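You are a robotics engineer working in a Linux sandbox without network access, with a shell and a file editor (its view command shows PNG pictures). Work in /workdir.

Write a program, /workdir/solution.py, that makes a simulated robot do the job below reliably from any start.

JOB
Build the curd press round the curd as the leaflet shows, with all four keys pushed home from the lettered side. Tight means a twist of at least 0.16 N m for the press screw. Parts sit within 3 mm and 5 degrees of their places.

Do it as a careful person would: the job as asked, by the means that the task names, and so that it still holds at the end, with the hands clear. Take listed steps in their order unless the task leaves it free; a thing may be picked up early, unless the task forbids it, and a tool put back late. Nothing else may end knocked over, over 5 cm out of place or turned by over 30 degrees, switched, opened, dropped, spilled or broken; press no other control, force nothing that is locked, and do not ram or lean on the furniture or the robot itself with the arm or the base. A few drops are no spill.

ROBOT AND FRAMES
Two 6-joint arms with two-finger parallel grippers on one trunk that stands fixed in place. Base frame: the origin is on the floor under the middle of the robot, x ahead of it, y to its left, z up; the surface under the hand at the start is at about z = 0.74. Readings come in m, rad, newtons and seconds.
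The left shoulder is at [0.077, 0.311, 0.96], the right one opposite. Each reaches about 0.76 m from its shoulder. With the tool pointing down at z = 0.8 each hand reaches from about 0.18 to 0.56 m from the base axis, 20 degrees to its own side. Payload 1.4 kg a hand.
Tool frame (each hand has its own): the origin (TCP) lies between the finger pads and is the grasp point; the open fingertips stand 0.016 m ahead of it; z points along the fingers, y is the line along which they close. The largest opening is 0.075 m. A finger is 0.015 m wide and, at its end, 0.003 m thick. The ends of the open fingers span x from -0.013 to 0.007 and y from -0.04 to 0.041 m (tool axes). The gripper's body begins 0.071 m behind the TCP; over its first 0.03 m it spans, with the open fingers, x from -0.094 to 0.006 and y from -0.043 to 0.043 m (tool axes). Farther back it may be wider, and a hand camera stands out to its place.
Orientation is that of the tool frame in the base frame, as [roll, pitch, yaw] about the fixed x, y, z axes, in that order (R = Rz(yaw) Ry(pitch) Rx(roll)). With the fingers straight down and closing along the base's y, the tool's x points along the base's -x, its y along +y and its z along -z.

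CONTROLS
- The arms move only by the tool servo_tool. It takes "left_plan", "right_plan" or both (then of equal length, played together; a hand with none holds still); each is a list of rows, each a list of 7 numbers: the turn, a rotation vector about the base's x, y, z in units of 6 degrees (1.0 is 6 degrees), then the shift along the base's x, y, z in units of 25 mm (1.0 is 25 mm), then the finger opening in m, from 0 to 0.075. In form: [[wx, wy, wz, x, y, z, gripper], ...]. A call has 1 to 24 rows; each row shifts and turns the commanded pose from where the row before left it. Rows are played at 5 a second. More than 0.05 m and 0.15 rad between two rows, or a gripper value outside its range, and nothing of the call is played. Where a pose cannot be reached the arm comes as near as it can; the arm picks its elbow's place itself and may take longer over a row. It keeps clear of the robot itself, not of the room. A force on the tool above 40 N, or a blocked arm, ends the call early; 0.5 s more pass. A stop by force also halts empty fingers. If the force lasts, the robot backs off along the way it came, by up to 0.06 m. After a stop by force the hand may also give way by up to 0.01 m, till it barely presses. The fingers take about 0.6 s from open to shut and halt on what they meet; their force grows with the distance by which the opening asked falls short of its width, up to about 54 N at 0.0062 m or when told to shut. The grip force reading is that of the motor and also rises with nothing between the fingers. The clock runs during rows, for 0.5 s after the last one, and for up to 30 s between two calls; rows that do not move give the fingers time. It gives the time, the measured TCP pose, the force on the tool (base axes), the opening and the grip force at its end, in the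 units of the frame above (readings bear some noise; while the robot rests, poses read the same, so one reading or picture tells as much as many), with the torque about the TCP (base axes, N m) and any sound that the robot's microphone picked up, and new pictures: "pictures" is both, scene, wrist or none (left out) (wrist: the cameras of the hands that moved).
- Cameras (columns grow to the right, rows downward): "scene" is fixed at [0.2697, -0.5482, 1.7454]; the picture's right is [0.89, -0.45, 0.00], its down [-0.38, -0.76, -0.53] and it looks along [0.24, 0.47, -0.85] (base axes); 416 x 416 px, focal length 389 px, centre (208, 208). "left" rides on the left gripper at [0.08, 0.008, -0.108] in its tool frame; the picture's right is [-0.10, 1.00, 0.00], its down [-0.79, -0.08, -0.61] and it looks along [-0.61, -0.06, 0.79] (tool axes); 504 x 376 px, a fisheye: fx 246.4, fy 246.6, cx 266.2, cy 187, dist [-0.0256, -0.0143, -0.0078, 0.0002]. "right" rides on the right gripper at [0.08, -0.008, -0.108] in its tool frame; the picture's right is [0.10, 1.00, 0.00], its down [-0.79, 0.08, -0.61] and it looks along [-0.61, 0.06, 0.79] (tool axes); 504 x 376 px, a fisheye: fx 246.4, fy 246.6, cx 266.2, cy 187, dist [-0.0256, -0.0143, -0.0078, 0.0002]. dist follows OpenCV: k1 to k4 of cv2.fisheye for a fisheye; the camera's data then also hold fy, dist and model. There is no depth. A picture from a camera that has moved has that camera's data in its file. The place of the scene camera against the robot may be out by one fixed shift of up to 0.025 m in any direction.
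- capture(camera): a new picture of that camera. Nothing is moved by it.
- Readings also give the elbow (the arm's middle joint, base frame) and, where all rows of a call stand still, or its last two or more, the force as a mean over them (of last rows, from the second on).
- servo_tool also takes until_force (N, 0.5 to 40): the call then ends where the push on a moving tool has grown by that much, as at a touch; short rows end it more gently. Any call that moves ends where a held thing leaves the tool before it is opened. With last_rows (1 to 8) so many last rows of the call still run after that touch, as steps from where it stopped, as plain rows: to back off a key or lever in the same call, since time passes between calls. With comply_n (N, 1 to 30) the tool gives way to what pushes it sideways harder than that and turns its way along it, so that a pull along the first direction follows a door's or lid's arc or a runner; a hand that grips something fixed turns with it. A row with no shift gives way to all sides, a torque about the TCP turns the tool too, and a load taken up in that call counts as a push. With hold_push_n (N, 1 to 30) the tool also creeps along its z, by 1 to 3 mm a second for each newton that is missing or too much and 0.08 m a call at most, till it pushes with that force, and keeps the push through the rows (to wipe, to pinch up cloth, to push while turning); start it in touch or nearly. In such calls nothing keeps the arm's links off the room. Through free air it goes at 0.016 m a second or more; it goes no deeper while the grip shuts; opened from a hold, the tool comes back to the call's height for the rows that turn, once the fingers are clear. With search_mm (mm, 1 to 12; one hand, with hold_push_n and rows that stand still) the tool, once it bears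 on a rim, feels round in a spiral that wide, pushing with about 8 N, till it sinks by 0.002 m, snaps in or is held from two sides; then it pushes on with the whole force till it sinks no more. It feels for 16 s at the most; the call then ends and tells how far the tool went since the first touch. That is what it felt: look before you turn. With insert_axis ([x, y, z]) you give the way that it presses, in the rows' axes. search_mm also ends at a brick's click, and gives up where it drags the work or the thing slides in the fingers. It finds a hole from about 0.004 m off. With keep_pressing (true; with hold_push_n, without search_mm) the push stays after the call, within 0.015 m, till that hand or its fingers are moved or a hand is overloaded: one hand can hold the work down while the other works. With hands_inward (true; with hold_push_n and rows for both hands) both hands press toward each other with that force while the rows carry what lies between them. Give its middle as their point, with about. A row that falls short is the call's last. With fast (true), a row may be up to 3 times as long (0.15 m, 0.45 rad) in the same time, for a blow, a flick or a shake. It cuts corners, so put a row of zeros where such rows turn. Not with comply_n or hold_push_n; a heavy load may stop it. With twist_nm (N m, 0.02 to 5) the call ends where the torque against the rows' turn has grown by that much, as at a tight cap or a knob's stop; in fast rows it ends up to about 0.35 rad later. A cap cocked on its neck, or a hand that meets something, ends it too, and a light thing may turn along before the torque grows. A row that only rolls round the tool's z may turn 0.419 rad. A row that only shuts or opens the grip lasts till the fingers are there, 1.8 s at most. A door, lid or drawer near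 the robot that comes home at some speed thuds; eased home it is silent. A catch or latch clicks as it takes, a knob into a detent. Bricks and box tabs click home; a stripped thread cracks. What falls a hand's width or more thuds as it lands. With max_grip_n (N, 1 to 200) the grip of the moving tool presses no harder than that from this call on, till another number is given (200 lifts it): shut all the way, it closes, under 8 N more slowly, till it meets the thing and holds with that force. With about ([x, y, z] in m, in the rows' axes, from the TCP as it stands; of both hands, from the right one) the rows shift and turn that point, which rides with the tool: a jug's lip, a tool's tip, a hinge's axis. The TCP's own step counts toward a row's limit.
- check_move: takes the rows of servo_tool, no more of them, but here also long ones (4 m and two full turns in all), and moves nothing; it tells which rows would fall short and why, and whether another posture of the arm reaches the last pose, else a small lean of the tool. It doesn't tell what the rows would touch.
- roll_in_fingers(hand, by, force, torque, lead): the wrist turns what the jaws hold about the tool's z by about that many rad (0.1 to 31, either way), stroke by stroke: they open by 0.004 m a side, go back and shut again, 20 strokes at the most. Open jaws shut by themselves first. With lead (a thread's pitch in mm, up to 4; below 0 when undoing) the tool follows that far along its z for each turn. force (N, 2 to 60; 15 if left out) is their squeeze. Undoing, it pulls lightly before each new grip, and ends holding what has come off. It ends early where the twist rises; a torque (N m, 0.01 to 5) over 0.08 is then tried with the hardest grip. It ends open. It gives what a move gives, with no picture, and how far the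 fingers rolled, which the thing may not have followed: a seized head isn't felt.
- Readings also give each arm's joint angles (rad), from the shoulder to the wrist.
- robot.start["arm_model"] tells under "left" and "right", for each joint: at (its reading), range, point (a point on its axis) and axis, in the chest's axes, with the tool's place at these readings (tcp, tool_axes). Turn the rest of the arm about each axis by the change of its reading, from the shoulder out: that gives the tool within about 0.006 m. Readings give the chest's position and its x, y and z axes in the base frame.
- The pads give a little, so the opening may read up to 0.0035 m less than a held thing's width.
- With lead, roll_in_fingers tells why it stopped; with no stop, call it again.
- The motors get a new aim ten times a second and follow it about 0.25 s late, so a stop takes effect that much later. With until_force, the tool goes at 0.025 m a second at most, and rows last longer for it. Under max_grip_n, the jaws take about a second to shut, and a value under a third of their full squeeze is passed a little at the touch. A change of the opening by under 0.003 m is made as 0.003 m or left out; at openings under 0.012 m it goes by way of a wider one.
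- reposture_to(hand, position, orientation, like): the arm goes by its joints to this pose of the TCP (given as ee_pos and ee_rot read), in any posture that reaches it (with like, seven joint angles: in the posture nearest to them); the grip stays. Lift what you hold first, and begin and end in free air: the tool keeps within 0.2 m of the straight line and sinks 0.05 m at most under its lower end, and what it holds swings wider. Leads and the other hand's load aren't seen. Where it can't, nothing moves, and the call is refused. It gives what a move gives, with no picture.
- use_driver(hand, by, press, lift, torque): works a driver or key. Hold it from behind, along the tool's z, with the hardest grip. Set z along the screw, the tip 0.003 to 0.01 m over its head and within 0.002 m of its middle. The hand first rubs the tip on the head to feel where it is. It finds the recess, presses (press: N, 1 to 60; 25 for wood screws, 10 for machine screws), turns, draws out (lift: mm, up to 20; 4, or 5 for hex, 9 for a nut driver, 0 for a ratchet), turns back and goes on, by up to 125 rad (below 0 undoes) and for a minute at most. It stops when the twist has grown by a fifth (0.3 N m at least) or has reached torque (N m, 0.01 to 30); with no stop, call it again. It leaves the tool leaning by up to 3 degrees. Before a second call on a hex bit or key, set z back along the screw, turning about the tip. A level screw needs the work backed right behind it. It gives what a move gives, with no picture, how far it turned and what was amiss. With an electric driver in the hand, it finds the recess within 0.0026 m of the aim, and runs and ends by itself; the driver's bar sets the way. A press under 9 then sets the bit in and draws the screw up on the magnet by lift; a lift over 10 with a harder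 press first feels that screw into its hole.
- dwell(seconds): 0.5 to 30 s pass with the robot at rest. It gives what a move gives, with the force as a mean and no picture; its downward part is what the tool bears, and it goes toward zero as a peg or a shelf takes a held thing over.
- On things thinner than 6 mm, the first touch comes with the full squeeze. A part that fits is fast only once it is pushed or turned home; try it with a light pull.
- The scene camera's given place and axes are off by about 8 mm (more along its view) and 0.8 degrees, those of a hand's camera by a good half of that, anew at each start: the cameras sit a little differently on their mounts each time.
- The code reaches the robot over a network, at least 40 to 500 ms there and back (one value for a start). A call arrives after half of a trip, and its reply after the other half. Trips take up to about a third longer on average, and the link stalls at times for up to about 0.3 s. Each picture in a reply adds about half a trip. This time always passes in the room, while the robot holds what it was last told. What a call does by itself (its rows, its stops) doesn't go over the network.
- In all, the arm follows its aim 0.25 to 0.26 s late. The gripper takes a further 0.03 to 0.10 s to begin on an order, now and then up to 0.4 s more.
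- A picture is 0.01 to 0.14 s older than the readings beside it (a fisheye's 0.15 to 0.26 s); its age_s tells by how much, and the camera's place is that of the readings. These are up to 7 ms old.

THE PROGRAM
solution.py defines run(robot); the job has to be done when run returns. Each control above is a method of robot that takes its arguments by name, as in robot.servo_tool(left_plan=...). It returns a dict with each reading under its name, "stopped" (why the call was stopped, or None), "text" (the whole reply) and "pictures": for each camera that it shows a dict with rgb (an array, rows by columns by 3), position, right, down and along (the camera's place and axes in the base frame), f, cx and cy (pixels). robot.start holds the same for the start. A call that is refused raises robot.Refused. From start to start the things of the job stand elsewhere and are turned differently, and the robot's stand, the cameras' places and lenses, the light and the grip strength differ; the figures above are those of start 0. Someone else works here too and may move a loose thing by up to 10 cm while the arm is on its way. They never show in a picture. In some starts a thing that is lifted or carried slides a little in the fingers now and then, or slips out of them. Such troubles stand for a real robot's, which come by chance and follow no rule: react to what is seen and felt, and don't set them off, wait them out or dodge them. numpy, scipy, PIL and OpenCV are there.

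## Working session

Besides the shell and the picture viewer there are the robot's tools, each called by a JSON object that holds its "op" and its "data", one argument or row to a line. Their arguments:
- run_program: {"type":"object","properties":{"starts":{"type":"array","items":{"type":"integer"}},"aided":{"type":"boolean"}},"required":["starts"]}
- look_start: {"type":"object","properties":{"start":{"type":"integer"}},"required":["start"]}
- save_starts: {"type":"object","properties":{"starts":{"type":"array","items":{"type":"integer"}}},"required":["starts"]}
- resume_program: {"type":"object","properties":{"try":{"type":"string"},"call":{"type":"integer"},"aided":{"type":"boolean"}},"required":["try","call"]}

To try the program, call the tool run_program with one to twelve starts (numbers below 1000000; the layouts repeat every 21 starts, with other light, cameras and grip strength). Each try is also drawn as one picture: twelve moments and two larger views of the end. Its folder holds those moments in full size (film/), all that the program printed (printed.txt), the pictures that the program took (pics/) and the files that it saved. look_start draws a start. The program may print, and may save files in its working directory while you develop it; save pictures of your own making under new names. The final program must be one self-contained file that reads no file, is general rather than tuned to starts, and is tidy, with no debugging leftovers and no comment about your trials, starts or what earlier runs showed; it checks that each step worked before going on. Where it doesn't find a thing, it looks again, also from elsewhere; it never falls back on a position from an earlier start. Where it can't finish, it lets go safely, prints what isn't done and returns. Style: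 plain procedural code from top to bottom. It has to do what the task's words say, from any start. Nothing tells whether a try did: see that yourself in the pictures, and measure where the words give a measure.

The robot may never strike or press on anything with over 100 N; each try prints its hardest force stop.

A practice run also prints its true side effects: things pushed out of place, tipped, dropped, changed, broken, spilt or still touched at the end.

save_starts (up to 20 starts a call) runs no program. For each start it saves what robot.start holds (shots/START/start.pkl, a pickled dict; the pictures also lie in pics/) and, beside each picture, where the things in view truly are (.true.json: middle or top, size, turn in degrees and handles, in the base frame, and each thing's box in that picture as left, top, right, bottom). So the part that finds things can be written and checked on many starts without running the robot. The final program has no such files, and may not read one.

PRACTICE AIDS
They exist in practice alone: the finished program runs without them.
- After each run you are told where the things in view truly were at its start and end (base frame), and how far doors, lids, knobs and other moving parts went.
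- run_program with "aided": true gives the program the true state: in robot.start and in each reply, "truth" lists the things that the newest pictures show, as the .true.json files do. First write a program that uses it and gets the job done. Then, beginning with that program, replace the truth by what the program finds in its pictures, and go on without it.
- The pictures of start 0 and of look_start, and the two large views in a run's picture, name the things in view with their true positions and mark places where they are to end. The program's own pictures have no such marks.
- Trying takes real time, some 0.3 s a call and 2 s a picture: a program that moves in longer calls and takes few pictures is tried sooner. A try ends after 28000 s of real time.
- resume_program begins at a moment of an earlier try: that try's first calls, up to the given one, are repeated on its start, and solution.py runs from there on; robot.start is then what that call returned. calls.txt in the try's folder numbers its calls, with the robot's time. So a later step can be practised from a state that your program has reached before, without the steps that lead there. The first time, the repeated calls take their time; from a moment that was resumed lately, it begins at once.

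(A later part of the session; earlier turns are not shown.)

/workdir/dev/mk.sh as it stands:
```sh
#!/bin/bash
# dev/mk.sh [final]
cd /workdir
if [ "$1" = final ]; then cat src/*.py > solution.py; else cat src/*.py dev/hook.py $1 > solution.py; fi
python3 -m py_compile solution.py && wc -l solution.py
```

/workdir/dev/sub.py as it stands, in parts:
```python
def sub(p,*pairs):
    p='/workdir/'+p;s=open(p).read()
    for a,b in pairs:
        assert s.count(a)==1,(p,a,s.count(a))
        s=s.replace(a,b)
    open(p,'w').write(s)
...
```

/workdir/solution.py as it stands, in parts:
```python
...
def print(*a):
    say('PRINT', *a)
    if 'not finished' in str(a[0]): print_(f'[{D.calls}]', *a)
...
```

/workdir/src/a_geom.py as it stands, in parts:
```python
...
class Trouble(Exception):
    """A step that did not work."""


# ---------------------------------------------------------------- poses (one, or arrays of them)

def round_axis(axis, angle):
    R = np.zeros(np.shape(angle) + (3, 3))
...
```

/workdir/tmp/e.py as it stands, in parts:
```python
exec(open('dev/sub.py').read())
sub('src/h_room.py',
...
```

```bash
cd /workdir; cat src/k_skills.py
```

```text
# ---------------------------------------------------------------- taking and putting

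TRIES = 12
ENTRIES = 5
GRIP_FORCES = {"curd": 3.5}
LIGHT_GRIP = 8
FULL_GRIP = 200
SQUASHES = {"curd": 10 * MM}


def way_out(arm, T, width, thing):
    marks = rate_visit(arm, T[None], np.array([width]), obstacles(thing), np.zeros(1))[:, 0]
    return ways_out(T)[marks.argmax()]


def withdraw(arm, thing, T, why):
    """Give up taking a thing, and go back to T; the thing has to be searched for."""
    thing.lost = True
    glide(arm, T)
    raise Trouble(why)


def take(arm, thing, grasp):
    """Close the hand on a thing, looking at it twice on the way; only lightly if it is askew in a rack, where it cannot right itself.

    The grasp counts as one that has missed till the hand has the thing.
    """
    tool, width, span = grasp.tool[0], grasp.width[0], grasp.span[0]
    planned = pose_of(thing) @ tool
    thing.misses.append(planned)
    way = way_out(arm, planned, span, thing)
    make_way(arm, reachable(arm, planned)[None])
    start = shifted(planned, 45 * MM * way)
    travel(arm, start, opening_for(span))
    trusted, thing.confirmed = thing.confirmed or thing.parent in (job.base, *job.built), False
    if thing.seat is None:
        loosen(thing, spread([0.3, 0.3, 1], [1, 1, 0.3]))
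    for back in (18 * MM, 0):
        if not look(arm, thing) and not trusted:
            withdraw(arm, thing, start, f"the {thing.name} is not where it was")
        if norm(gap(planned, pose_of(thing) @ tool) * [0.05, 0.05, 0.05, 1, 1, 1]) > 12 * MM:
            thing.misses.pop()
            raise Trouble(f"the {thing.name} lies otherwise than was thought")
        if back:
            glide(arm, shifted(pose_of(thing) @ tool, back * way))
    if land(arm, pose_of(thing) @ tool) > 4.5 * MM:
        withdraw(arm, thing, start, f"the fingers do not get round the {thing.name}")
    askew = (span - width) * (thing.parent in job.trays)
    set_fingers(arm, 0, max_grip_n=LIGHT_GRIP if askew else GRIP_FORCES.get(thing.name, FULL_GRIP))
    if not -SQUASHES.get(thing.name, 4.5 * MM) < arm.width - width < askew + 2.5 * MM:
        set_fingers(arm, opening_for(span))
        withdraw(arm, thing, start, f"the fingers missed the {thing.name}")
    thing.misses.pop()
    error = gap(np.eye(4), inv(pose_of(arm)) @ pose_of(thing) @ tool)
    attach(thing, arm, nudged(np.eye(4), error * [0, 1, 0, 1, 0, 1]) @ inv(grasp.gripped[0]), np.zeros((6, 6)))
    loosen(thing, slide_of(thing, [0.7, 2, 0.7], [1.5, 0.4, 1.5]))
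    if thing.name == "follower":
        loosen(thing, spread([0, 0, 3], 0, thing.local))
    arm.held, arm.grip_width = thing, width


def lift(arm):
    """Draw the held thing up from where it lies, or out of its seat, into which it falls back if it slips; then grip it firmly unless it is soft."""
    thing, seat = arm.held, arm.held.seat
    out = -seat_way(seat) * max(seat.depth - misfit(thing, seat)[0] + 10 * MM, 25 * MM) if seat else 25 * MM * Z
    if seat and seat.on:
        thing.seat = Node(**{**vars(seat), "drop": -seat.way[2] * seat.depth * 2})
        bear(arm, seat.foot, (pose_of(thing), 0, 3))
    land(arm, shifted(pose_of(arm), out))
    thing.seat = None
    if thing.name not in GRIP_FORCES:
        set_fingers(arm, 0, max_grip_n=FULL_GRIP)
    inspect(arm, thing, None)


def draw_out(arm):
    """Lift the held part if it is still in the mouth of a seat."""
    seat = arm.held.seat
    if seat and sunk(arm.held, seat, seat.sole).max() > -3 * MM:
        lift(arm)


def look_with_both(arm, *things):
    return look(arm, job.base, *job.built, *things) + look(other_arm(arm), job.base, *job.built, *things)


def inspect(arm, thing, seat):
    """Look at a part, and with both cameras if it has to fit a seat on another; whether it showed.

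    In the fingers, the curd is narrower than it is by itself, and is apt to slide down.
    """
    if arm.held is thing:
        loosen(thing, slide_of(thing, [0.03, 0.4, 0.03], [0.3, 0.02, 10 if thing.name == "curd" else 0.3]))
        thing.form = curd_shape(arm.width / MM - 1) if thing.name == "curd" else thing.form
    if seat is None or seat.on is None:
        return bool(look(arm, thing))
    seen = look_with_both(arm, thing)
    if job.base not in seen:
        lose(job.base, "the base is not where it was")
    return thing in seen


def station_watcher(arm, seat, anew=False):
    """Bring the other hand's camera to where it sees the held part go in, from a different side, and if anew from another than so far."""
    thing, watcher = arm.held, other_arm(arm)
    inward = (thing.form.points - seat.foot) @ (seat.local[:3, :3].T @ seat.way)
    span = (10 if seat.way[2] else 25) * MM
    off = np.abs(inward - min(0, misfit(thing, seat)[0] - seat.depth) + span)
    rim = thing.form.points[off <= max(span, off.min()) + 1 * MM]
    points = carry(pose_of(thing), thinned(rim, 24))
    own, last = (unit(pose_of(hand.camera)[:3, 3] - points.mean(0)) for hand in (arm, watcher))
    closing = pose_of(arm)[:3, 1]
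    home = seat_pose(seat) @ inv(thing.local)
    postures = [arm.q, posture(arm, home), posture(arm, shifted(home, 45 * MM * way_out(arm, home, arm.width, thing)))]
    screens = [part for q in postures if np.isfinite(q).all() for part in arm_solids(arm, q, opening_for(arm.width))]
    watch(watcher, points, lambda ways: (ways @ own) ** 2 + 2 * (1 - np.abs(ways @ closing)) + np.abs(ways[:, 2] - 0.55)
          + anew * np.maximum(ways @ last, 0) ** 8, screens)


def side_view(viewer, thing, seat):
    """The points of a part that stand out of its seat, and the cost of looking at them along its way in or from the side as so far."""
    way, inward = seat_way(seat), thing.form.points @ (seat.local[:3, :3].T @ seat.way)
    points = carry(seat_pose(seat), thinned(thing.form.points[inward < inward.min() + 20 * MM], 24))
    last = unit(pose_of(viewer.camera)[:3, 3] - points.mean(0))
    return points, lambda ways: 1.5 * (ways @ way) ** 2 + np.maximum(ways @ last, 0) ** 8


def examine(arm, thing, seat):
    """Look at a part in its seat anew with both hands; if it does not sit there, it has to be taken again."""
    for viewer, other in itertools.permutations((arm, other_arm(arm))):
        watch(viewer, *side_view(viewer, thing, seat), arm_solids(other, other.q, other.width))
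    look_with_both(arm, thing)
    if not sits(thing, seat):
        thing.seat = moved_seat(seat, np.zeros(3))
        raise Trouble(f"the {thing.name} has not stayed in its place")


def bear(arm, point, *stages):
    """Move the held part through stages, each a pose for it, a force that it exerts at a point and a number of rows."""
    point = carry(arm.held.local, point)
    postures, efforts = [arm.q], [arm.command - arm.slack * JOINT_STICKING - arm.q]
    for T, force, rows in stages:
        q = reachable(arm, T @ inv(arm.held.local))
        postures.extend(np.linspace(postures[-1], q, rows + 1)[1:])
        efforts.extend(np.linspace(efforts[-1], give(arm, q, force * np.ones(3), point) + burden(arm, q), rows + 1)[1:])
    drive(arm, np.array(postures), np.array(efforts))


def line_up(arm, seat, anew):
    """Hold the part just before the mouth of its seat; if anew, have it watched from elsewhere."""
    thing = arm.held
    if anew and seat.on is not None:
        station_watcher(arm, seat, anew)
    for _ in range(3):
        glide(arm, entry_pose(seat, -5 * MM, 1, 1) @ inv(thing.local))
        if seat.on is None:
            return
        inspect(arm, thing, seat)
        if norm(carry(pose_of(thing), seat.toe) - carry(entry_pose(seat, -5 * MM, 1, 1), seat.toe)) < 3.5 * MM:
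            return


def set_toe(arm, seat):
    """Set the part's toe into the mouth of its seat."""
    T = entry_pose(seat, min(seat.depth, 4 * MM), 1, 1)
    bear(arm, seat.toe, (T, 0, 5), (T, 0.8 * bool(seat.shoves) * seat_way(seat), 3))


def toe_offset(thing, seat):
    """Where a part's toe is, from its place in the seat, along the axes of what has the seat."""
    return (carry(pose_of(thing), seat.toe) - carry(seat_pose(seat), seat.toe)) @ pose_of(seat.on)[:3, :3]


def enter(arm, seat):
    """Shove the part's toe into the corner of its seat and right it there; whether it stayed in."""
    thing, way, aside = arm.held, seat_way(seat), np.abs(np.sign(seat.aside))
    set_toe(arm, seat)
    for shove in seat.shoves:
        slanted, aside = aside, aside * (shove == 0)
        force, deep = pose_of(seat.on)[:3, :3] @ shove, sunk(thing, seat, seat.toe)
        bear(arm, seat.toe, (entry_pose(seat, deep, aside, slanted), 2 * way + force, 7),
             (entry_pose(seat, min(seat.depth, deep + 4 * MM), aside, slanted), way + 0.45 * force, 4))
        deep = sunk(thing, seat, seat.toe)
        if deep < (2.5 if aside.any() else 0.8) * MM or toe_offset(thing, seat) @ unit(shove) > 7.5 * MM:
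            return False
        if not aside.any():
            deep, down = (min(seat.depth, deep), 0) if seat.drop else (deep, way)
            bear(arm, seat.foot, (entry_pose(seat, deep), 2.5 * down + 0.8 * force, 7), (entry_pose(seat, min(seat.depth, deep + 4 * MM)), 1.5 * down, 5))
    return True


def enter_grooves(arm, seat):
    """Get an end board's toe into one groove, and then swing its heel into the other; whether both stayed in.

    The side boards lean away at a touch, so the board is shoved only along them and is steered across them.
    """
    def stage(deep, across, slanted, swing, down, along, rows):
        T = entry_pose(moved_seat(seat, across * MM * Y), deep * MM, 0, np.array([*slanted, 0]))
        return pivot(carry(T, seat.toe), swing * np.sign(seat.aside[0]) * DEG * Z) @ T, along * shove - down * Z, rows

    board, shove = arm.held, pose_of(seat.on)[:3, :3] @ seat.shoves[0]
    set_toe(arm, seat)
    bear(arm, seat.toe, stage(sunk(board, seat, seat.toe) / MM, 0, (1, 1), 1.2, 1.6, 1, 7), stage(7, 0, (1, 1), 1.2, 1, 0.45, 4))
    if sunk(board, seat, seat.toe) < 1.5 * MM or toe_offset(board, seat) @ unit(seat.shoves[0]) > 7.5 * MM:
        return False
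    bear(arm, seat.toe, stage(6, 2, (1, 1), 1.2, 0.3, 0.15, 5))
    across = 2 + 0.6 * np.clip(2 - toe_offset(board, seat)[1] / MM, -2.5, 2.5)
    bear(arm, seat.foot, stage(6, across, (1, 0.25), 1.2, 0.5, 0.1, 6), stage(6, across, (1, 0.25), -0.6, 0.8, 0.45, 6))
    bear(arm, seat.foot, stage(7, across, (0, 0), 0, 1.2, 0.45, 6), stage(13, 0.5, (0, 0), 0, 0.3, 0, 4))
    if sunk(board, seat, seat.foot) < 5 * MM:
        return False
    bear(arm, seat.foot, *(stage(15, -0.5, (0, 0), swing, 0, 0, 4) for swing in (1.5, -1.5, 0)))
    return True


def push(arm, seat):
    """Push the held part along its seat till it is home, wriggling it where it sticks; how deep it has got."""
    thing, way, stalls = arm.held, seat_way(seat), 0
    deep = sunk(thing, seat, seat.foot)
    while deep < seat.depth - 2 * MM and stalls < (3 if deep > 3 * MM else 2):
        ahead = entry_pose(seat, min(seat.depth, deep + (12 if deep > 8 * MM else 7) * MM))
        turns = [pose_of(seat.on)[:3, :3] @ np.roll(seat.way, k) * s * 1.5 * DEG for k in range(3) for s in BOTH if stalls]
        wriggles = [(pivot(carry(ahead, seat.foot), vector) @ ahead, 1.5 * stalls * way, 3) for vector in turns]
        bear(arm, seat.foot, *wriggles, (ahead, 1.5 * stalls * way, 4))
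        deep, before = sunk(thing, seat, seat.foot), deep
        stalls = stalls + 1 if deep < before + 3 * MM else 0
    return deep


def rest_in(arm, seat, deep):
    """Press the held part lightly down and let the seat take its weight, unless it is to drop in."""
    weight, down = np.outer([-WEIGHTS[arm.held.name], seat.way[2]], Z) * (seat.drop == 0)
    bear(arm, seat.foot, (entry_pose(seat, min(seat.depth, deep + 2 * MM)), weight + 1.5 * down, 4),
         (entry_pose(seat, min(seat.depth, deep + 1 * MM)), weight + 0.7 * down, 2))


def is_in(thing, seat):
    """Whether a part is so far in its seat that it stays there when it is let go."""
    short, beside, angle = misfit(thing, seat)
    deep = min(seat.depth - short, 16 * MM)
    enough = short < 5 * MM if thing.form is END_BOARD else deep >= min(0.55 * seat.depth, 16 * MM)
    return enough and beside < 2.5 * MM + 0.3 * deep and angle < 8 * DEG


def agreement(thing, T):
    """How well the newest pictures of both hands show a part at T."""
    fits = []
    for arm in job.arms:
        arm.view.pose = pose_of(arm.camera)
        fits.append(fit(arm.view, thing.form, T, firmness(0.7, 0.5), in_the_way(thing, arm.view), (1.5, 1.0, 0.7)))
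    return sum(found.score * found.length for found in fits) / (sum(found.length for found in fits) + 20)


def find_handle(screw):
    """The screw turns freely in its thread, so its handle is sought all round if it is not as expected; whether it shows."""
    if agreement(screw, pose_of(screw)) < 0.5:
        turns = frame(R=rz(np.arange(0, 180, 10) * DEG))
        marks = np.array([agreement(screw, pose_of(screw) @ T) for T in turns])
        if marks.max() > max(0.42, marks[0] + 0.1):
            screw.local = screw.local @ turns[marks.argmax()]
            loosen(screw, spread([0.5, 0.5, 6], 1))
            for arm in job.arms:
                observe(arm.view, screw)
    return agreement(screw, pose_of(screw)) > 0.35


def sits(thing, seat):
    """Whether a part that was let go sits in its seat, as far as the pictures tell."""
    short, beside, angle = misfit(thing, seat)
    if seat.on is None:
        return thing is not job.base or (beside < 15 * MM and angle < 7 * DEG)
    if seat.rest or thing.form is SCREW:
        return (seat.rest > 0 or find_handle(thing)) and is_in(thing, seat)
    if seat.depth - sunk(thing, seat, seat.sole).min() > 1.9 * MM or beside > (2 if thing.name in SQUASHES else 2.7) * MM or angle > 3 * DEG:
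        margin = np.interp(abs(short) + beside, [5 * MM, 15 * MM], [-0.02, 0.08])
        if agreement(thing, seat_pose(seat)) < max(0.45, agreement(thing, pose_of(thing)) + margin):
            return False
    attach(thing, seat.on, seat.local, spread(1, 1.2 if thing.name in SQUASHES else 0.5))
    for arm in job.arms:
        observe(arm.view, thing)
    return True


def leave(arm, seat):
    """Count the held part as lying in its seat, or else on what is under it."""
    thing, arm.held = arm.held, None
    thing.form = thing.kind.form
    if seat is None or seat.on is None:
        lay(thing, pose_of(thing), 1.5, 1.5)
    else:
        fall = np.clip(misfit(thing, seat)[0], 0, seat.drop) * seat.way
        attach(thing, seat.on, shifted(inv(pose_of(seat.on)) @ pose_of(thing), fall), spread(1.2, 1 + np.abs(seat.way)))


def release(arm, seat):
    """Open the hand and draw it back."""
    way = way_out(arm, pose_of(arm), arm.grip_width, arm.held)
    leave(arm, seat)
    set_fingers(arm, opening_for(arm.grip_width))
    glide(arm, shifted(pose_of(arm), 45 * MM * way))


def abandon(arm):
    """Draw the hand back from a thing that has slipped out; it is lost unless it was in the mouth of its seat."""
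    thing, seat = arm.held, arm.held.seat
    if not (seat and seat.on and sunk(thing, seat, seat.toe) > -0.2 * seat.drop and misfit(thing, seat)[1] < 6 * MM):
        thing.seat, thing.lost = None, True
    release(arm, thing.seat)


def holds(arm, seat, attempt):
    """Whether the held part may be let go; the curd, which nothing guides, has to have come down near enough to its place."""
    thing = arm.held
    if seat.on is None:
        return thing is job.base or thing.name in SQUASHES or misfit(thing, seat)[0] < 6 * MM
    if thing.name in SQUASHES:
        return misfit(thing, seat)[1] < (1.3 + 0.6 * attempt) * MM
    shake(thing, seat)
    inspect(arm, thing, seat)
    return is_in(thing, seat)


def insert(arm, seat):
    """Work the held part into a seat; after a miss it is drawn back and aimed a little differently."""
    thing = arm.held
    for attempt in range(ENTRIES):
        across = np.roll(seat.way, 1) * np.cos(2.4 * attempt) + np.roll(seat.way, 2) * np.sin(2.4 * attempt)
        aimed = moved_seat(seat, across * max(0, attempt - 1) * 0.7 * MM)
        inside_already = attempt == 0 and engaged(thing, seat)
        if not inside_already:
            line_up(arm, aimed, attempt == 2)
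        if inside_already or (enter_grooves if thing.form is END_BOARD and seat.on else enter)(arm, aimed):
            rest_in(arm, aimed, push(arm, aimed))
            if holds(arm, seat, attempt):
                return
        out = max(0, sunk(thing, seat, seat.sole).max()) + 5 * MM
        bear(arm, seat.foot, (pose_of(thing), 0, 3), (shifted(pose_of(thing), -out * seat_way(seat)), 0, 4 + int(out / (5 * MM))))
        if seat.on is None:
            raise Trouble(f"something lies where the {thing.name} was to be put down")
        shake(thing, seat)
    thing.awkward = True
    lose(job.base, f"the {thing.name} did not go in")


def shake(thing, seat):
    """Allow for what pushing may have moved: the press, the part that has the seat, and a part in the fingers."""
    loosen(job.base, spread([0, 0, 0.1], [0.3, 0.3, 0]) if seat.way[2] else spread([0, 0, 0.5], [1, 1, 0]))
    if seat.on is not job.base:
        loosen(seat.on, spread(0.4, 0.4))
    if thing.parent in job.arms:
        loosen(thing, slide_of(thing, [0.3, 1.5, 0.3], [0.7, 0.1, 0.7]))


def put(arm, seat):
    """Bring the held part into a seat, let go of it and see that it sits there."""
    thing = arm.held
    if not engaged(thing, seat):
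        draw_out(arm)
        make_way(arm, reachable(arm, seat_pose(seat) @ inv(thing.local))[None])
        travel(arm, entry_pose(seat, -15 * MM, 1, 1) @ inv(thing.local))
    thing.seat = seat
    if seat.on is not None:
        station_watcher(arm, seat)
    inspect(arm, thing, seat)
    insert(arm, moved_seat(seat, -seat.drop * seat.way))
    release(arm, seat)
    if not inspect(arm, thing, seat) and seat.on is None:
        lose(thing, f"the {thing.name} is not where it was put")
    if not sits(thing, seat):
        examine(arm, thing, seat)


def poke(key):
    """Push a key that is part of the way in right home with shut fingertips, harder each time that it is seen to be short."""
    seat = moved_seat(key.seat, key.seat.way * key.seat.rest)
    arm, T = plan_poke(key, seat)
    hold = inv(T) @ seat_pose(seat)
    make_way(arm, reachable(arm, T)[None])
    travel(arm, shifted(T, -seat_way(seat) * (misfit(key, seat)[0] + 15 * MM)), 0)
    inspect(arm, key, seat)
    for force in (3, 4.5, 6):
        attach(key, arm, hold, np.zeros((6, 6)))
        arm.held, arm.grip_width = key, 0
        try:
            bear(arm, seat.foot, (entry_pose(seat, min(seat.depth, push(arm, seat))), force * seat_way(seat), 6))
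        finally:
            leave(arm, seat)
        felt = misfit(key, seat)[0]
        key.local = shifted(seat.local, -seat.way * max(0, felt))
        glide(arm, entry_pose(seat, seat.depth - felt - 15 * MM) @ inv(hold))
        shake(key, seat)
        if not inspect(arm, key, seat) and felt < -9 * MM:
            lose(key, f"the {key.name} is not in its hole")
        if misfit(key, seat)[0] < 1.2 * MM:
            break
    if not sits(key, seat):
        raise Trouble(f"the {key.name} has not gone home")


def advance(thing, seats):
    """Take a part one move on toward one of its seats; whether it is home."""
    if job.base.lost and thing.parent in job.arms:
        draw_out(thing.parent)
    for part in (job.base, thing):
        if part.lost:
            seek(part)
    if thing.seat in seats and thing.parent not in job.arms:
        if thing.seat.rest:
            poke(thing)
        else:
            examine(job.arms[1], thing, thing.seat)
        return True
    plan = plan_move(thing, seats)
    if plan.arm.held is None:
        take(plan.arm, thing, plan.grasp)
        if not engaged(thing, plan.seat):
            lift(plan.arm)
            plan = plan_move(thing, seats)
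    thing.detours += plan.seat not in seats
    put(plan.arm, plan.seat)
    return plan.seat in seats and not plan.seat.rest


def persist(failure, step, *arguments):
    """Repeat a step till it tells that it is done."""
    job.berth = BERTH
    for _ in range(TRIES):
        try:
            arm, job.in_the_way = job.in_the_way, None
            if arm is not None:
                park(arm)
            if step(*arguments):
                return
        except (Trouble, np.linalg.LinAlgError) as trouble:
            print(f"Trying again: {trouble}")
    raise Trouble(failure)


def install(thing, seats):
    """Get a part into one of its seats, whatever it takes: searching, taking it anew, trying again."""
    persist(f"the {thing.name} could not be put in its place", advance, thing, seats)
    thing.seats = seats
    if thing is not job.base:
        job.built.append(thing)


def seen_home(key):
    """Whether a look with the right hand, from one of up to three sides, shows that a key is home."""
    arm, seat = job.arms[1], moved_seat(key.seat, key.seat.way * key.seat.rest)
    for _ in range(3):
        _, T = best_view(arm, *side_view(arm, key, seat))
        try:
            travel(arm, pose_of(arm) if T is None else T, WIDE)
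        except Trouble:
            continue
        if key in look(arm, job.base, *job.built, key):
            return misfit(key, seat)[0] < 1.2 * MM
    return False


def recheck(key):
    """See that a key has stayed home; else push it home again, or fetch it back."""
    job.built.remove(key)
    loosen(key, spread(0.3, [0.2, 5, 0.2], key.local))
    if seen_home(key):
        job.built.append(key)
    else:
        install(key, key.seats)
```

```bash
cd /workdir; cat src/l_screw.py src/m_job.py
```

```text
# ---------------------------------------------------------------- turning the screw

HANDLE = 58 * MM * Z
PITCH = 2 * MM
FORK = 18 * MM
HOVER = 28 * MM
PLAY = 18 * DEG
TIGHT = 0.45
STROKES = 24


def fork_pose(screw, R):
    return frame(carry(pose_of(screw), HANDLE), R) @ frame(-PAD_POINT * Z)


def over_pad(screw):
    """How far the screw's tip is above the place of the pad's top."""
    return (inv(pose_of(job.base)) @ pose_of(screw))[2, 3] - 91 * MM


def plan_strokes(screw):
    """The arm, and its tool's orientation at the start of a stroke, that leave most room to roll half a turn round the handle."""
    options, solids = [], obstacles(screw)
    for arm, lean, swing in itertools.product(job.arms, range(10, 36, 5), (-20, 0, 20)):
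        outward = pose_of(screw)[:3, 3] - pose_of(arm.parent)[:3, 3]
        R = aim(np.arctan2(outward[1], outward[0]) / DEG + swing, lean) @ rz(np.arange(-150, 151, 5) * DEG)
        over, high, low = (posture(arm, shifted(fork_pose(screw, R), height * Z)) for height in (HOVER, 10 * MM, -over_pad(screw) - 5 * MM))
        free = np.minimum(leeway(high), leeway(low)) * (leeway(over) > 0.04)
        marks = np.full(len(R), -np.inf)
        marks[free > 0.02] = np.minimum(free[free > 0.02] / 0.12, 1) + np.minimum(arm_room(arm, low[free > 0.02], WIDE, solids) / (5 * MM), 1)
        options += [(marks[k - 2:k + 43].min() - lean / 30, arm, R[k]) for k in range(2, len(R) - 42)]
    mark, arm, R = max(options, key=lambda option: option[0])
    if not np.isfinite(mark):
        raise Trouble("no hand can turn the screw")
    return arm, R


def handle_roll(screw, R):
    """The roll from R, within half a turn, at which the fingers lie along the screw's handle."""
    along = R.T @ pose_of(screw)[:3, 0]
    return wrap(np.arctan2(along[1], along[0]) - 80 * DEG, np.pi) + 80 * DEG


def roll_of(arm, R):
    """How far the tool is rolled from R."""
    return wrap(yaw_of(R.T @ pose_of(arm)[:3, :3]) - np.pi / 2) + np.pi / 2


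def roll_path(arm, screw, R, end):
    start = roll_of(arm, R)
    angles = np.linspace(start, end, int(abs(end - start) / 0.145) + 2)[1:]
    return np.vstack([arm.q, reachable(arm, fork_pose(screw, R @ rz(angles)))])


def loosely(move, arm, *arguments, **options):
    """Make a move with the fingers loosely round the handle; a stop, as when they come off it, leaves them as they are."""
    try:
        move(arm, *arguments, **options)
    except Trouble:
        arm.opening = arm.width


def roll(arm, screw, R, end):
    postures = roll_path(arm, screw, R, end)
    loosely(drive, arm, postures, 0 * postures, twist_nm=0.7 * TIGHT)


def stroke(arm, screw, R):
    """Turn the screw as far as the wrist goes, in shorter steps as it nears the pad and bears on it; whether it has become tight."""
    start, firm = roll_of(arm, R), 0
    step, limit = 2 * np.pi if over_pad(screw) > 2.5 * MM else 15 * DEG, np.pi + PLAY
    try:
        for _ in range(40):
            if arm.opening > FORK + 3 * MM:
                loosely(set_fingers, arm, FORK)
            roll(arm, screw, R, min(roll_of(arm, R) + step, limit))
            firm = firm + 1 if arm.twist > TIGHT else 0
            step, limit = (5 * DEG, np.pi + PLAY + 12 * DEG) if arm.twist > 0.4 * TIGHT else (15 * DEG, np.pi + PLAY)
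            if firm == 2 or roll_of(arm, R) > limit - 4 * DEG:
                break
        turned = max(roll_of(arm, R) - PLAY - start, 0)
        screw.local = screw.local @ frame(-turned / (2 * np.pi) * PITCH * Z, rz(-turned))
        loosen(screw, spread([0.3, 0.3, 8], [0.2, 0.2, 0.5]))
    finally:
        set_fingers(arm, WIDE)
    return firm == 2


def tighten(screw, spare):
    """Turn the screw down, half a turn at a time, till it is tight or only spare over the pad; the other hand's camera watches."""
    if job.tight:
        return True
    if job.base.lost:
        seek(job.base)
    arm, R = plan_strokes(screw)
    T = fork_pose(screw, R @ rz(handle_roll(screw, R)))
    make_way(arm, reachable(arm, T)[None])
    travel(arm, shifted(T, HOVER * Z), 40 * MM)
    screens = [part for q in posture(arm, fork_pose(screw, R @ rz(np.arange(0, 3.6, 0.5)))) for part in arm_solids(arm, q, WIDE)]
    watch(other_arm(arm), carry(pose_of(screw), SCREW.points[::20]), lambda ways: 2 * np.abs(ways[:, 2] - 0.3), screens)
    inspect(arm, screw, screw.seat)
    find_handle(screw)
    if abs(handle_roll(screw, R) - roll_of(arm, R)) > 15 * DEG or land(arm, fork_pose(screw, R @ rz(handle_roll(screw, R)))) > 8 * MM:
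        glide(arm, shifted(T, HOVER * Z))
        raise Trouble("the screw's handle lies otherwise than was thought")
    for _ in range(STROKES):
        job.tight = stroke(arm, screw, R) and over_pad(screw) < 3 * MM
        if job.tight or over_pad(screw) < max(spare, -8 * MM):
            break
        follow(arm, roll_path(arm, screw, R, 0))
        inspect(arm, screw, screw.seat)
        find_handle(screw)
        if abs(handle_roll(screw, R)) > 8 * DEG:
            follow(arm, roll_path(arm, screw, R, handle_roll(screw, R)))
    glide(arm, shifted(pose_of(arm), HOVER * Z))
    return job.tight or over_pad(screw) < spare


# ---------------------------------------------------------------- the job

HALF_TURNS, QUARTER_TURNS, EIGHTH_TURNS = (rz(np.arange(n) * 2 * np.pi / n) for n in (2, 4, 8))
KEY_TURNS = [ry(k * np.pi / 2) for k in range(4)]


def begin(robot):
    job.robot, job.covariance, job.nodes, job.things, job.built = robot, np.zeros((0, 0)), [], [], []
    job.chance, job.berth, job.in_the_way, job.tight = np.random.default_rng(0), BERTH, None, False
    job.arms = [add_arm(name) for name in HANDS]
    job.trays, job.base = [add_thing(name + " tray") for name in HANDS], add_thing("base")
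    take_readings(robot.start)
    for arm in job.arms:
        arm.q_seen = arm.q


def overlook():
    """Take four pictures of the table with each hand; only one hand at a time is over the middle."""
    for arm in job.arms:
        arm.views = [None] * 4
    for order in ((1, 1), (3, 3), (0, 2), (2, 0)):
        for arm, k in zip(job.arms, order):
            travel(arm, lookouts(arm, 0)[k], WIDE)
            picture = job.robot.capture(camera=arm.name)["pictures"][arm.name]
            if k == 1:
                find_camera(arm, picture)
            take_view(arm, picture)
            arm.views[k] = keep_view(arm)
    return True


def survey_side(arm, tray, names):
    """Find a tray and the loose parts on its side; if the tray does not show, take other pictures for the next try."""
    middle, over, far, near = arm.views
    get_bearings(over)
    observe(over, job.base)
    if not find_tray(arm, tray, [over, middle, far, near]):
        arm.views = [view_from(arm, T) for T in lookouts(arm, 1)]
        return False
    for name in names:
        find(add_thing(name, arm.side), arm.views, side_region(arm, inner=0.03))
    return True


def survey():
    """Find the base, the trays and the parts; a part that is hidden now is searched for when its turn comes."""
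    persist("the table cannot be overlooked", overlook)
    if not find(job.base, [arm.views[0] for arm in job.arms], ((0.33, -0.2), (0.66, 0.2)), count=3):
        persist("the base is nowhere to be seen", seek, job.base)
    for arm, tray, names in zip(job.arms, job.trays, (("curd", "plate", "follower", "pad"), ("beam", "screw"))):
        persist(f"the {tray.name} is nowhere to be seen", survey_side, arm, tray, names)
    job.top = table_top([view for arm in job.arms for view in arm.views])


def find_lettered_side():
    """Look at the long sides of the base, and turn what is known of it so that its -y is the side with the keyholes."""
    base, signs, options = job.base, [(0, 0, 0)], []
    if base.lost:
        seek(base)
    for arm, side in itertools.product(job.arms, BOTH):
        T = pose_of(base)
        holes = carry(T, np.array([[x, 66.5 * side, -18.7] for x in (-100, -90, 90, 100)]) * MM)
        options.append((*best_view(arm, holes, lambda ways: 2.5 - 2.5 * side * ways @ T[:3, 1]), arm))
    for _, T, arm in sorted(options, key=lambda option: option[0]):
        if T is not None:
            travel(arm, T, WIDE)
            if not look(arm, base):
                lose(base, "the base is not where it was")
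            signs += keyhole_signs(arm.view, base)
        side, shows, weight = np.array(signs).T
        total = side * shows @ weight
        if np.sign(total) * (side * np.maximum(shows, 0)) @ weight > 2.5 and abs(total) > 0.6 * weight.sum():
            break
    if abs(total) < max(2.5, 0.4 * weight.sum()):
        raise Trouble("the keyholes of the base do not show")
    base.local = base.local @ frame(R=HALF_TURNS[int(total > 0)])


def base_seats():
    """Places on the bare table between the trays where both arms reach the press, its lettered side to the right with room for the keys."""
    x, y, yaw = np.array(list(itertools.product(range(400, 481, 10), range(-100, 101, 5), (-25, -20, -15, -10, -5)))).T
    cost = np.abs(x - 420) / 40 + np.abs(y) / 100 + np.abs(yaw + 15) / 20
    poses = frame(np.column_stack([x * MM, y * MM, np.full(len(x), TABLE + 45 * MM)]), rz(yaw * DEG))
    rim = carry(poses, BASE.points[BASE.points[:, 2] < -39 * MM][::3])
    cost += np.maximum(overhang(rim) / (20 * MM) - 0.5, 0)
    for solids, wanted in (([(tray.form, tray.local) for tray in job.trays], 12 * MM), (obstacles(job.base, *job.trays), 30 * MM)):
        room = clearance(rim + 5 * MM * Z, 0, solids, floor=0)
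        cost += np.where(room > 5 * MM, np.maximum(1 - room / wanted, 0), np.inf)
    lanes = carry(poses, np.array([(x, y, -18.7) for x in (-100, 100) for y in range(-75, -200, -10)]) * MM)
    cost += np.maximum(1 - clearance(lanes, 8 * MM, obstacles(job.base, *job.trays, *parts("long key"), *parts("upright")), floor=0) / (15 * MM), 0)
    return [seat_for(job.base, None, poses[k, :3, 3] / MM, poses[k, :3, :3], cost=cost[k]) for k in np.argsort(cost)[:3] if np.isfinite(cost[k])]


def set_base():
    """Put the base in its place; done when a look at it there shows that it lies the right way round."""
    find_lettered_side()
    if job.base.seat is not None and sits(job.base, job.base.seat):
        return True
    install(job.base, base_seats())
    return False


def parts(name):
    """The parts of a kind, the nearest first."""
    return sorted((thing for thing in job.things if thing.name == name), key=lambda thing: np.inf if thing.local is None else pose_of(thing)[0, 3])


def seats_for(thing, on, place, turns, *entry, **more):
    return [seat_for(thing, on, place, R, *entry, **more) for R in turns]


def fit_part(thing, *seat, **more):
    install(thing, seats_for(thing, *seat, **more))


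def build():
    """The steps of the leaflet."""
    base = job.base
    (plate,), (curd,), (follower,), (pad,), (beam,), (screw,) = map(parts, ("plate", "curd", "follower", "pad", "beam", "screw"))
    side_boards, end_boards, uprights, long_keys, short_keys = map(parts, ("side board", "end board", "upright", "long key", "short key"))
    persist("the base could not be set out with its lettered side to the right", set_base)
    fit_part(plate, base, (0, 0, -3), HALF_TURNS, -Z, 3, (3, -2.5, 0), (2.8, 4, 0), [(2.6, 2.6, 0)])
    fit_part(curd, base, (0, 0, 8), HALF_TURNS)
    for board, side, R in zip(side_boards, BOTH, HALF_TURNS):
        fit_part(board, base, (0, 37.4 * side, -12), [R], -Z, 12, (4, 3 * side, 0), (3.5, 4.5, 0), [(0, 3, 0), (3.5, 0, 0)])
    for board, end in zip(end_boards, (1, -1)):
        fit_part(board, base, (50 * end, 0, 0), HALF_TURNS, -Z, 62, (2.5 * end, -1.2, 0), (10, 8, 0), [(2.6, 0, 0)])
    fit_part(follower, base, (0, 0, 48), HALF_TURNS, -Z, 14, (3, -2.5, 0), (3.3, 4.9, 0), [(2.8, 0.9, 0)])
    fit_part(pad, follower, (0, 0, 23), QUARTER_TURNS, -Z, 8, (2.5 * np.sign(follower.local[0, 0]), 0, 0), (9, 0, 0), [(2.8, 0, 0)])
    mortises = [seats_for(uprights[0], base, (100 * end, 0, -32), HALF_TURNS, -Z, 32, (3 * end, 3, 0), (7, 7, 0), [(3, 3, 0)]) for end in (1, -1)]
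    uprights[0].stopovers = mortises[1]
    for upright, seats in zip(uprights, mortises):
        install(upright, seats)
    for key, end in zip(sorted(long_keys, key=lambda key: -pose_of(key)[1, 3]), BOTH):
        fit_part(key, base, (100 * end, -65, -18.7), KEY_TURNS, Y, 88, rest=42)
    fit_part(beam, base, (0, 0, 100.5), HALF_TURNS, -Z, 46)
    for key, upright in zip(short_keys, uprights):
        flip = HALF_TURNS[int(upright.local[0, 0] < 0)].round()
        fit_part(key, upright, flip @ [0, -20, 159.5], [flip @ R for R in KEY_TURNS], flip @ Y, 31, rest=7)
    fit_part(screw, beam, (0, 0, 3), EIGHTH_TURNS, -Z, 19, (2 * np.sign(beam.local[0, 0]), 0, 0), (8, 0, 0), [(2.5, 0, 0)], drop=10)
    for key in long_keys + short_keys:
        recheck(key)
    persist("the screw does not go down", tighten, screw, 1.6 * MM)
    for key in short_keys:
        recheck(key)
    persist("the screw does not become tight", tighten, screw, -np.inf)
    for key in short_keys + long_keys:
        recheck(key)


def stand_clear(arm):
    """Put down what the hand still holds, and draw the arm back to its rest."""
    if arm.held is not None:
        put(arm, plan_move(arm.held, []).seat)
    park(arm)
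    return True


def run(robot):
    begin(robot)
    try:
        survey()
        build()
    except (Trouble, np.linalg.LinAlgError) as trouble:
        left_over = [thing.name for thing in job.things if thing.name in GRASPS and thing not in (job.base, *job.built)]
        print(f"The press is not finished: {trouble}. Not in place: {', '.join(left_over) or 'nothing'}. The screw is {'' if job.tight else 'not '}tight.")
    for arm in job.arms:
        try:
            persist(f"The {arm.name} hand is not clear.", stand_clear, arm)
        except Trouble as trouble:
            print(trouble)
```

```bash
cd /workdir; python3 - <<'E'
exec(open('dev/sub.py').read())
s=open('src/c_parts.py').read()
open('src/c_parts.py','w').write('\n\n'+s)
sub('src/k_skills.py',('except (Trouble, np.linalg.LinAlgError) as trouble:','except SETBACKS as trouble:'))
sub('src/m_job.py',('except (Trouble, np.linalg.LinAlgError) as trouble:','except SETBACKS as trouble:'))
sub('src/a_geom.py',('''    """A step that did not work."""
''','''    """A step that did not work."""


# A fit or a plan that breaks down numerically counts as such a step, too.
SETBACKS = (Trouble, ValueError, np.linalg.LinAlgError)
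'''))
E
dev/mk.sh final; mkdir -p keep; cp solution.py keep/final_a.py; grep -nE "open\(|pickle|json|truth|import " solution.py; python3 -m pyflakes solution.py 2>&1 | head; python3 -c "import solution; print('ok')"
```

```text
2625 solution.py
7:import itertools
8:from types import SimpleNamespace
10:import cv2
11:import numpy as np
12:from scipy.optimize import linprog
13:from scipy.spatial.transform import Rotation
python3.13: No module named pyflakes
ok
```

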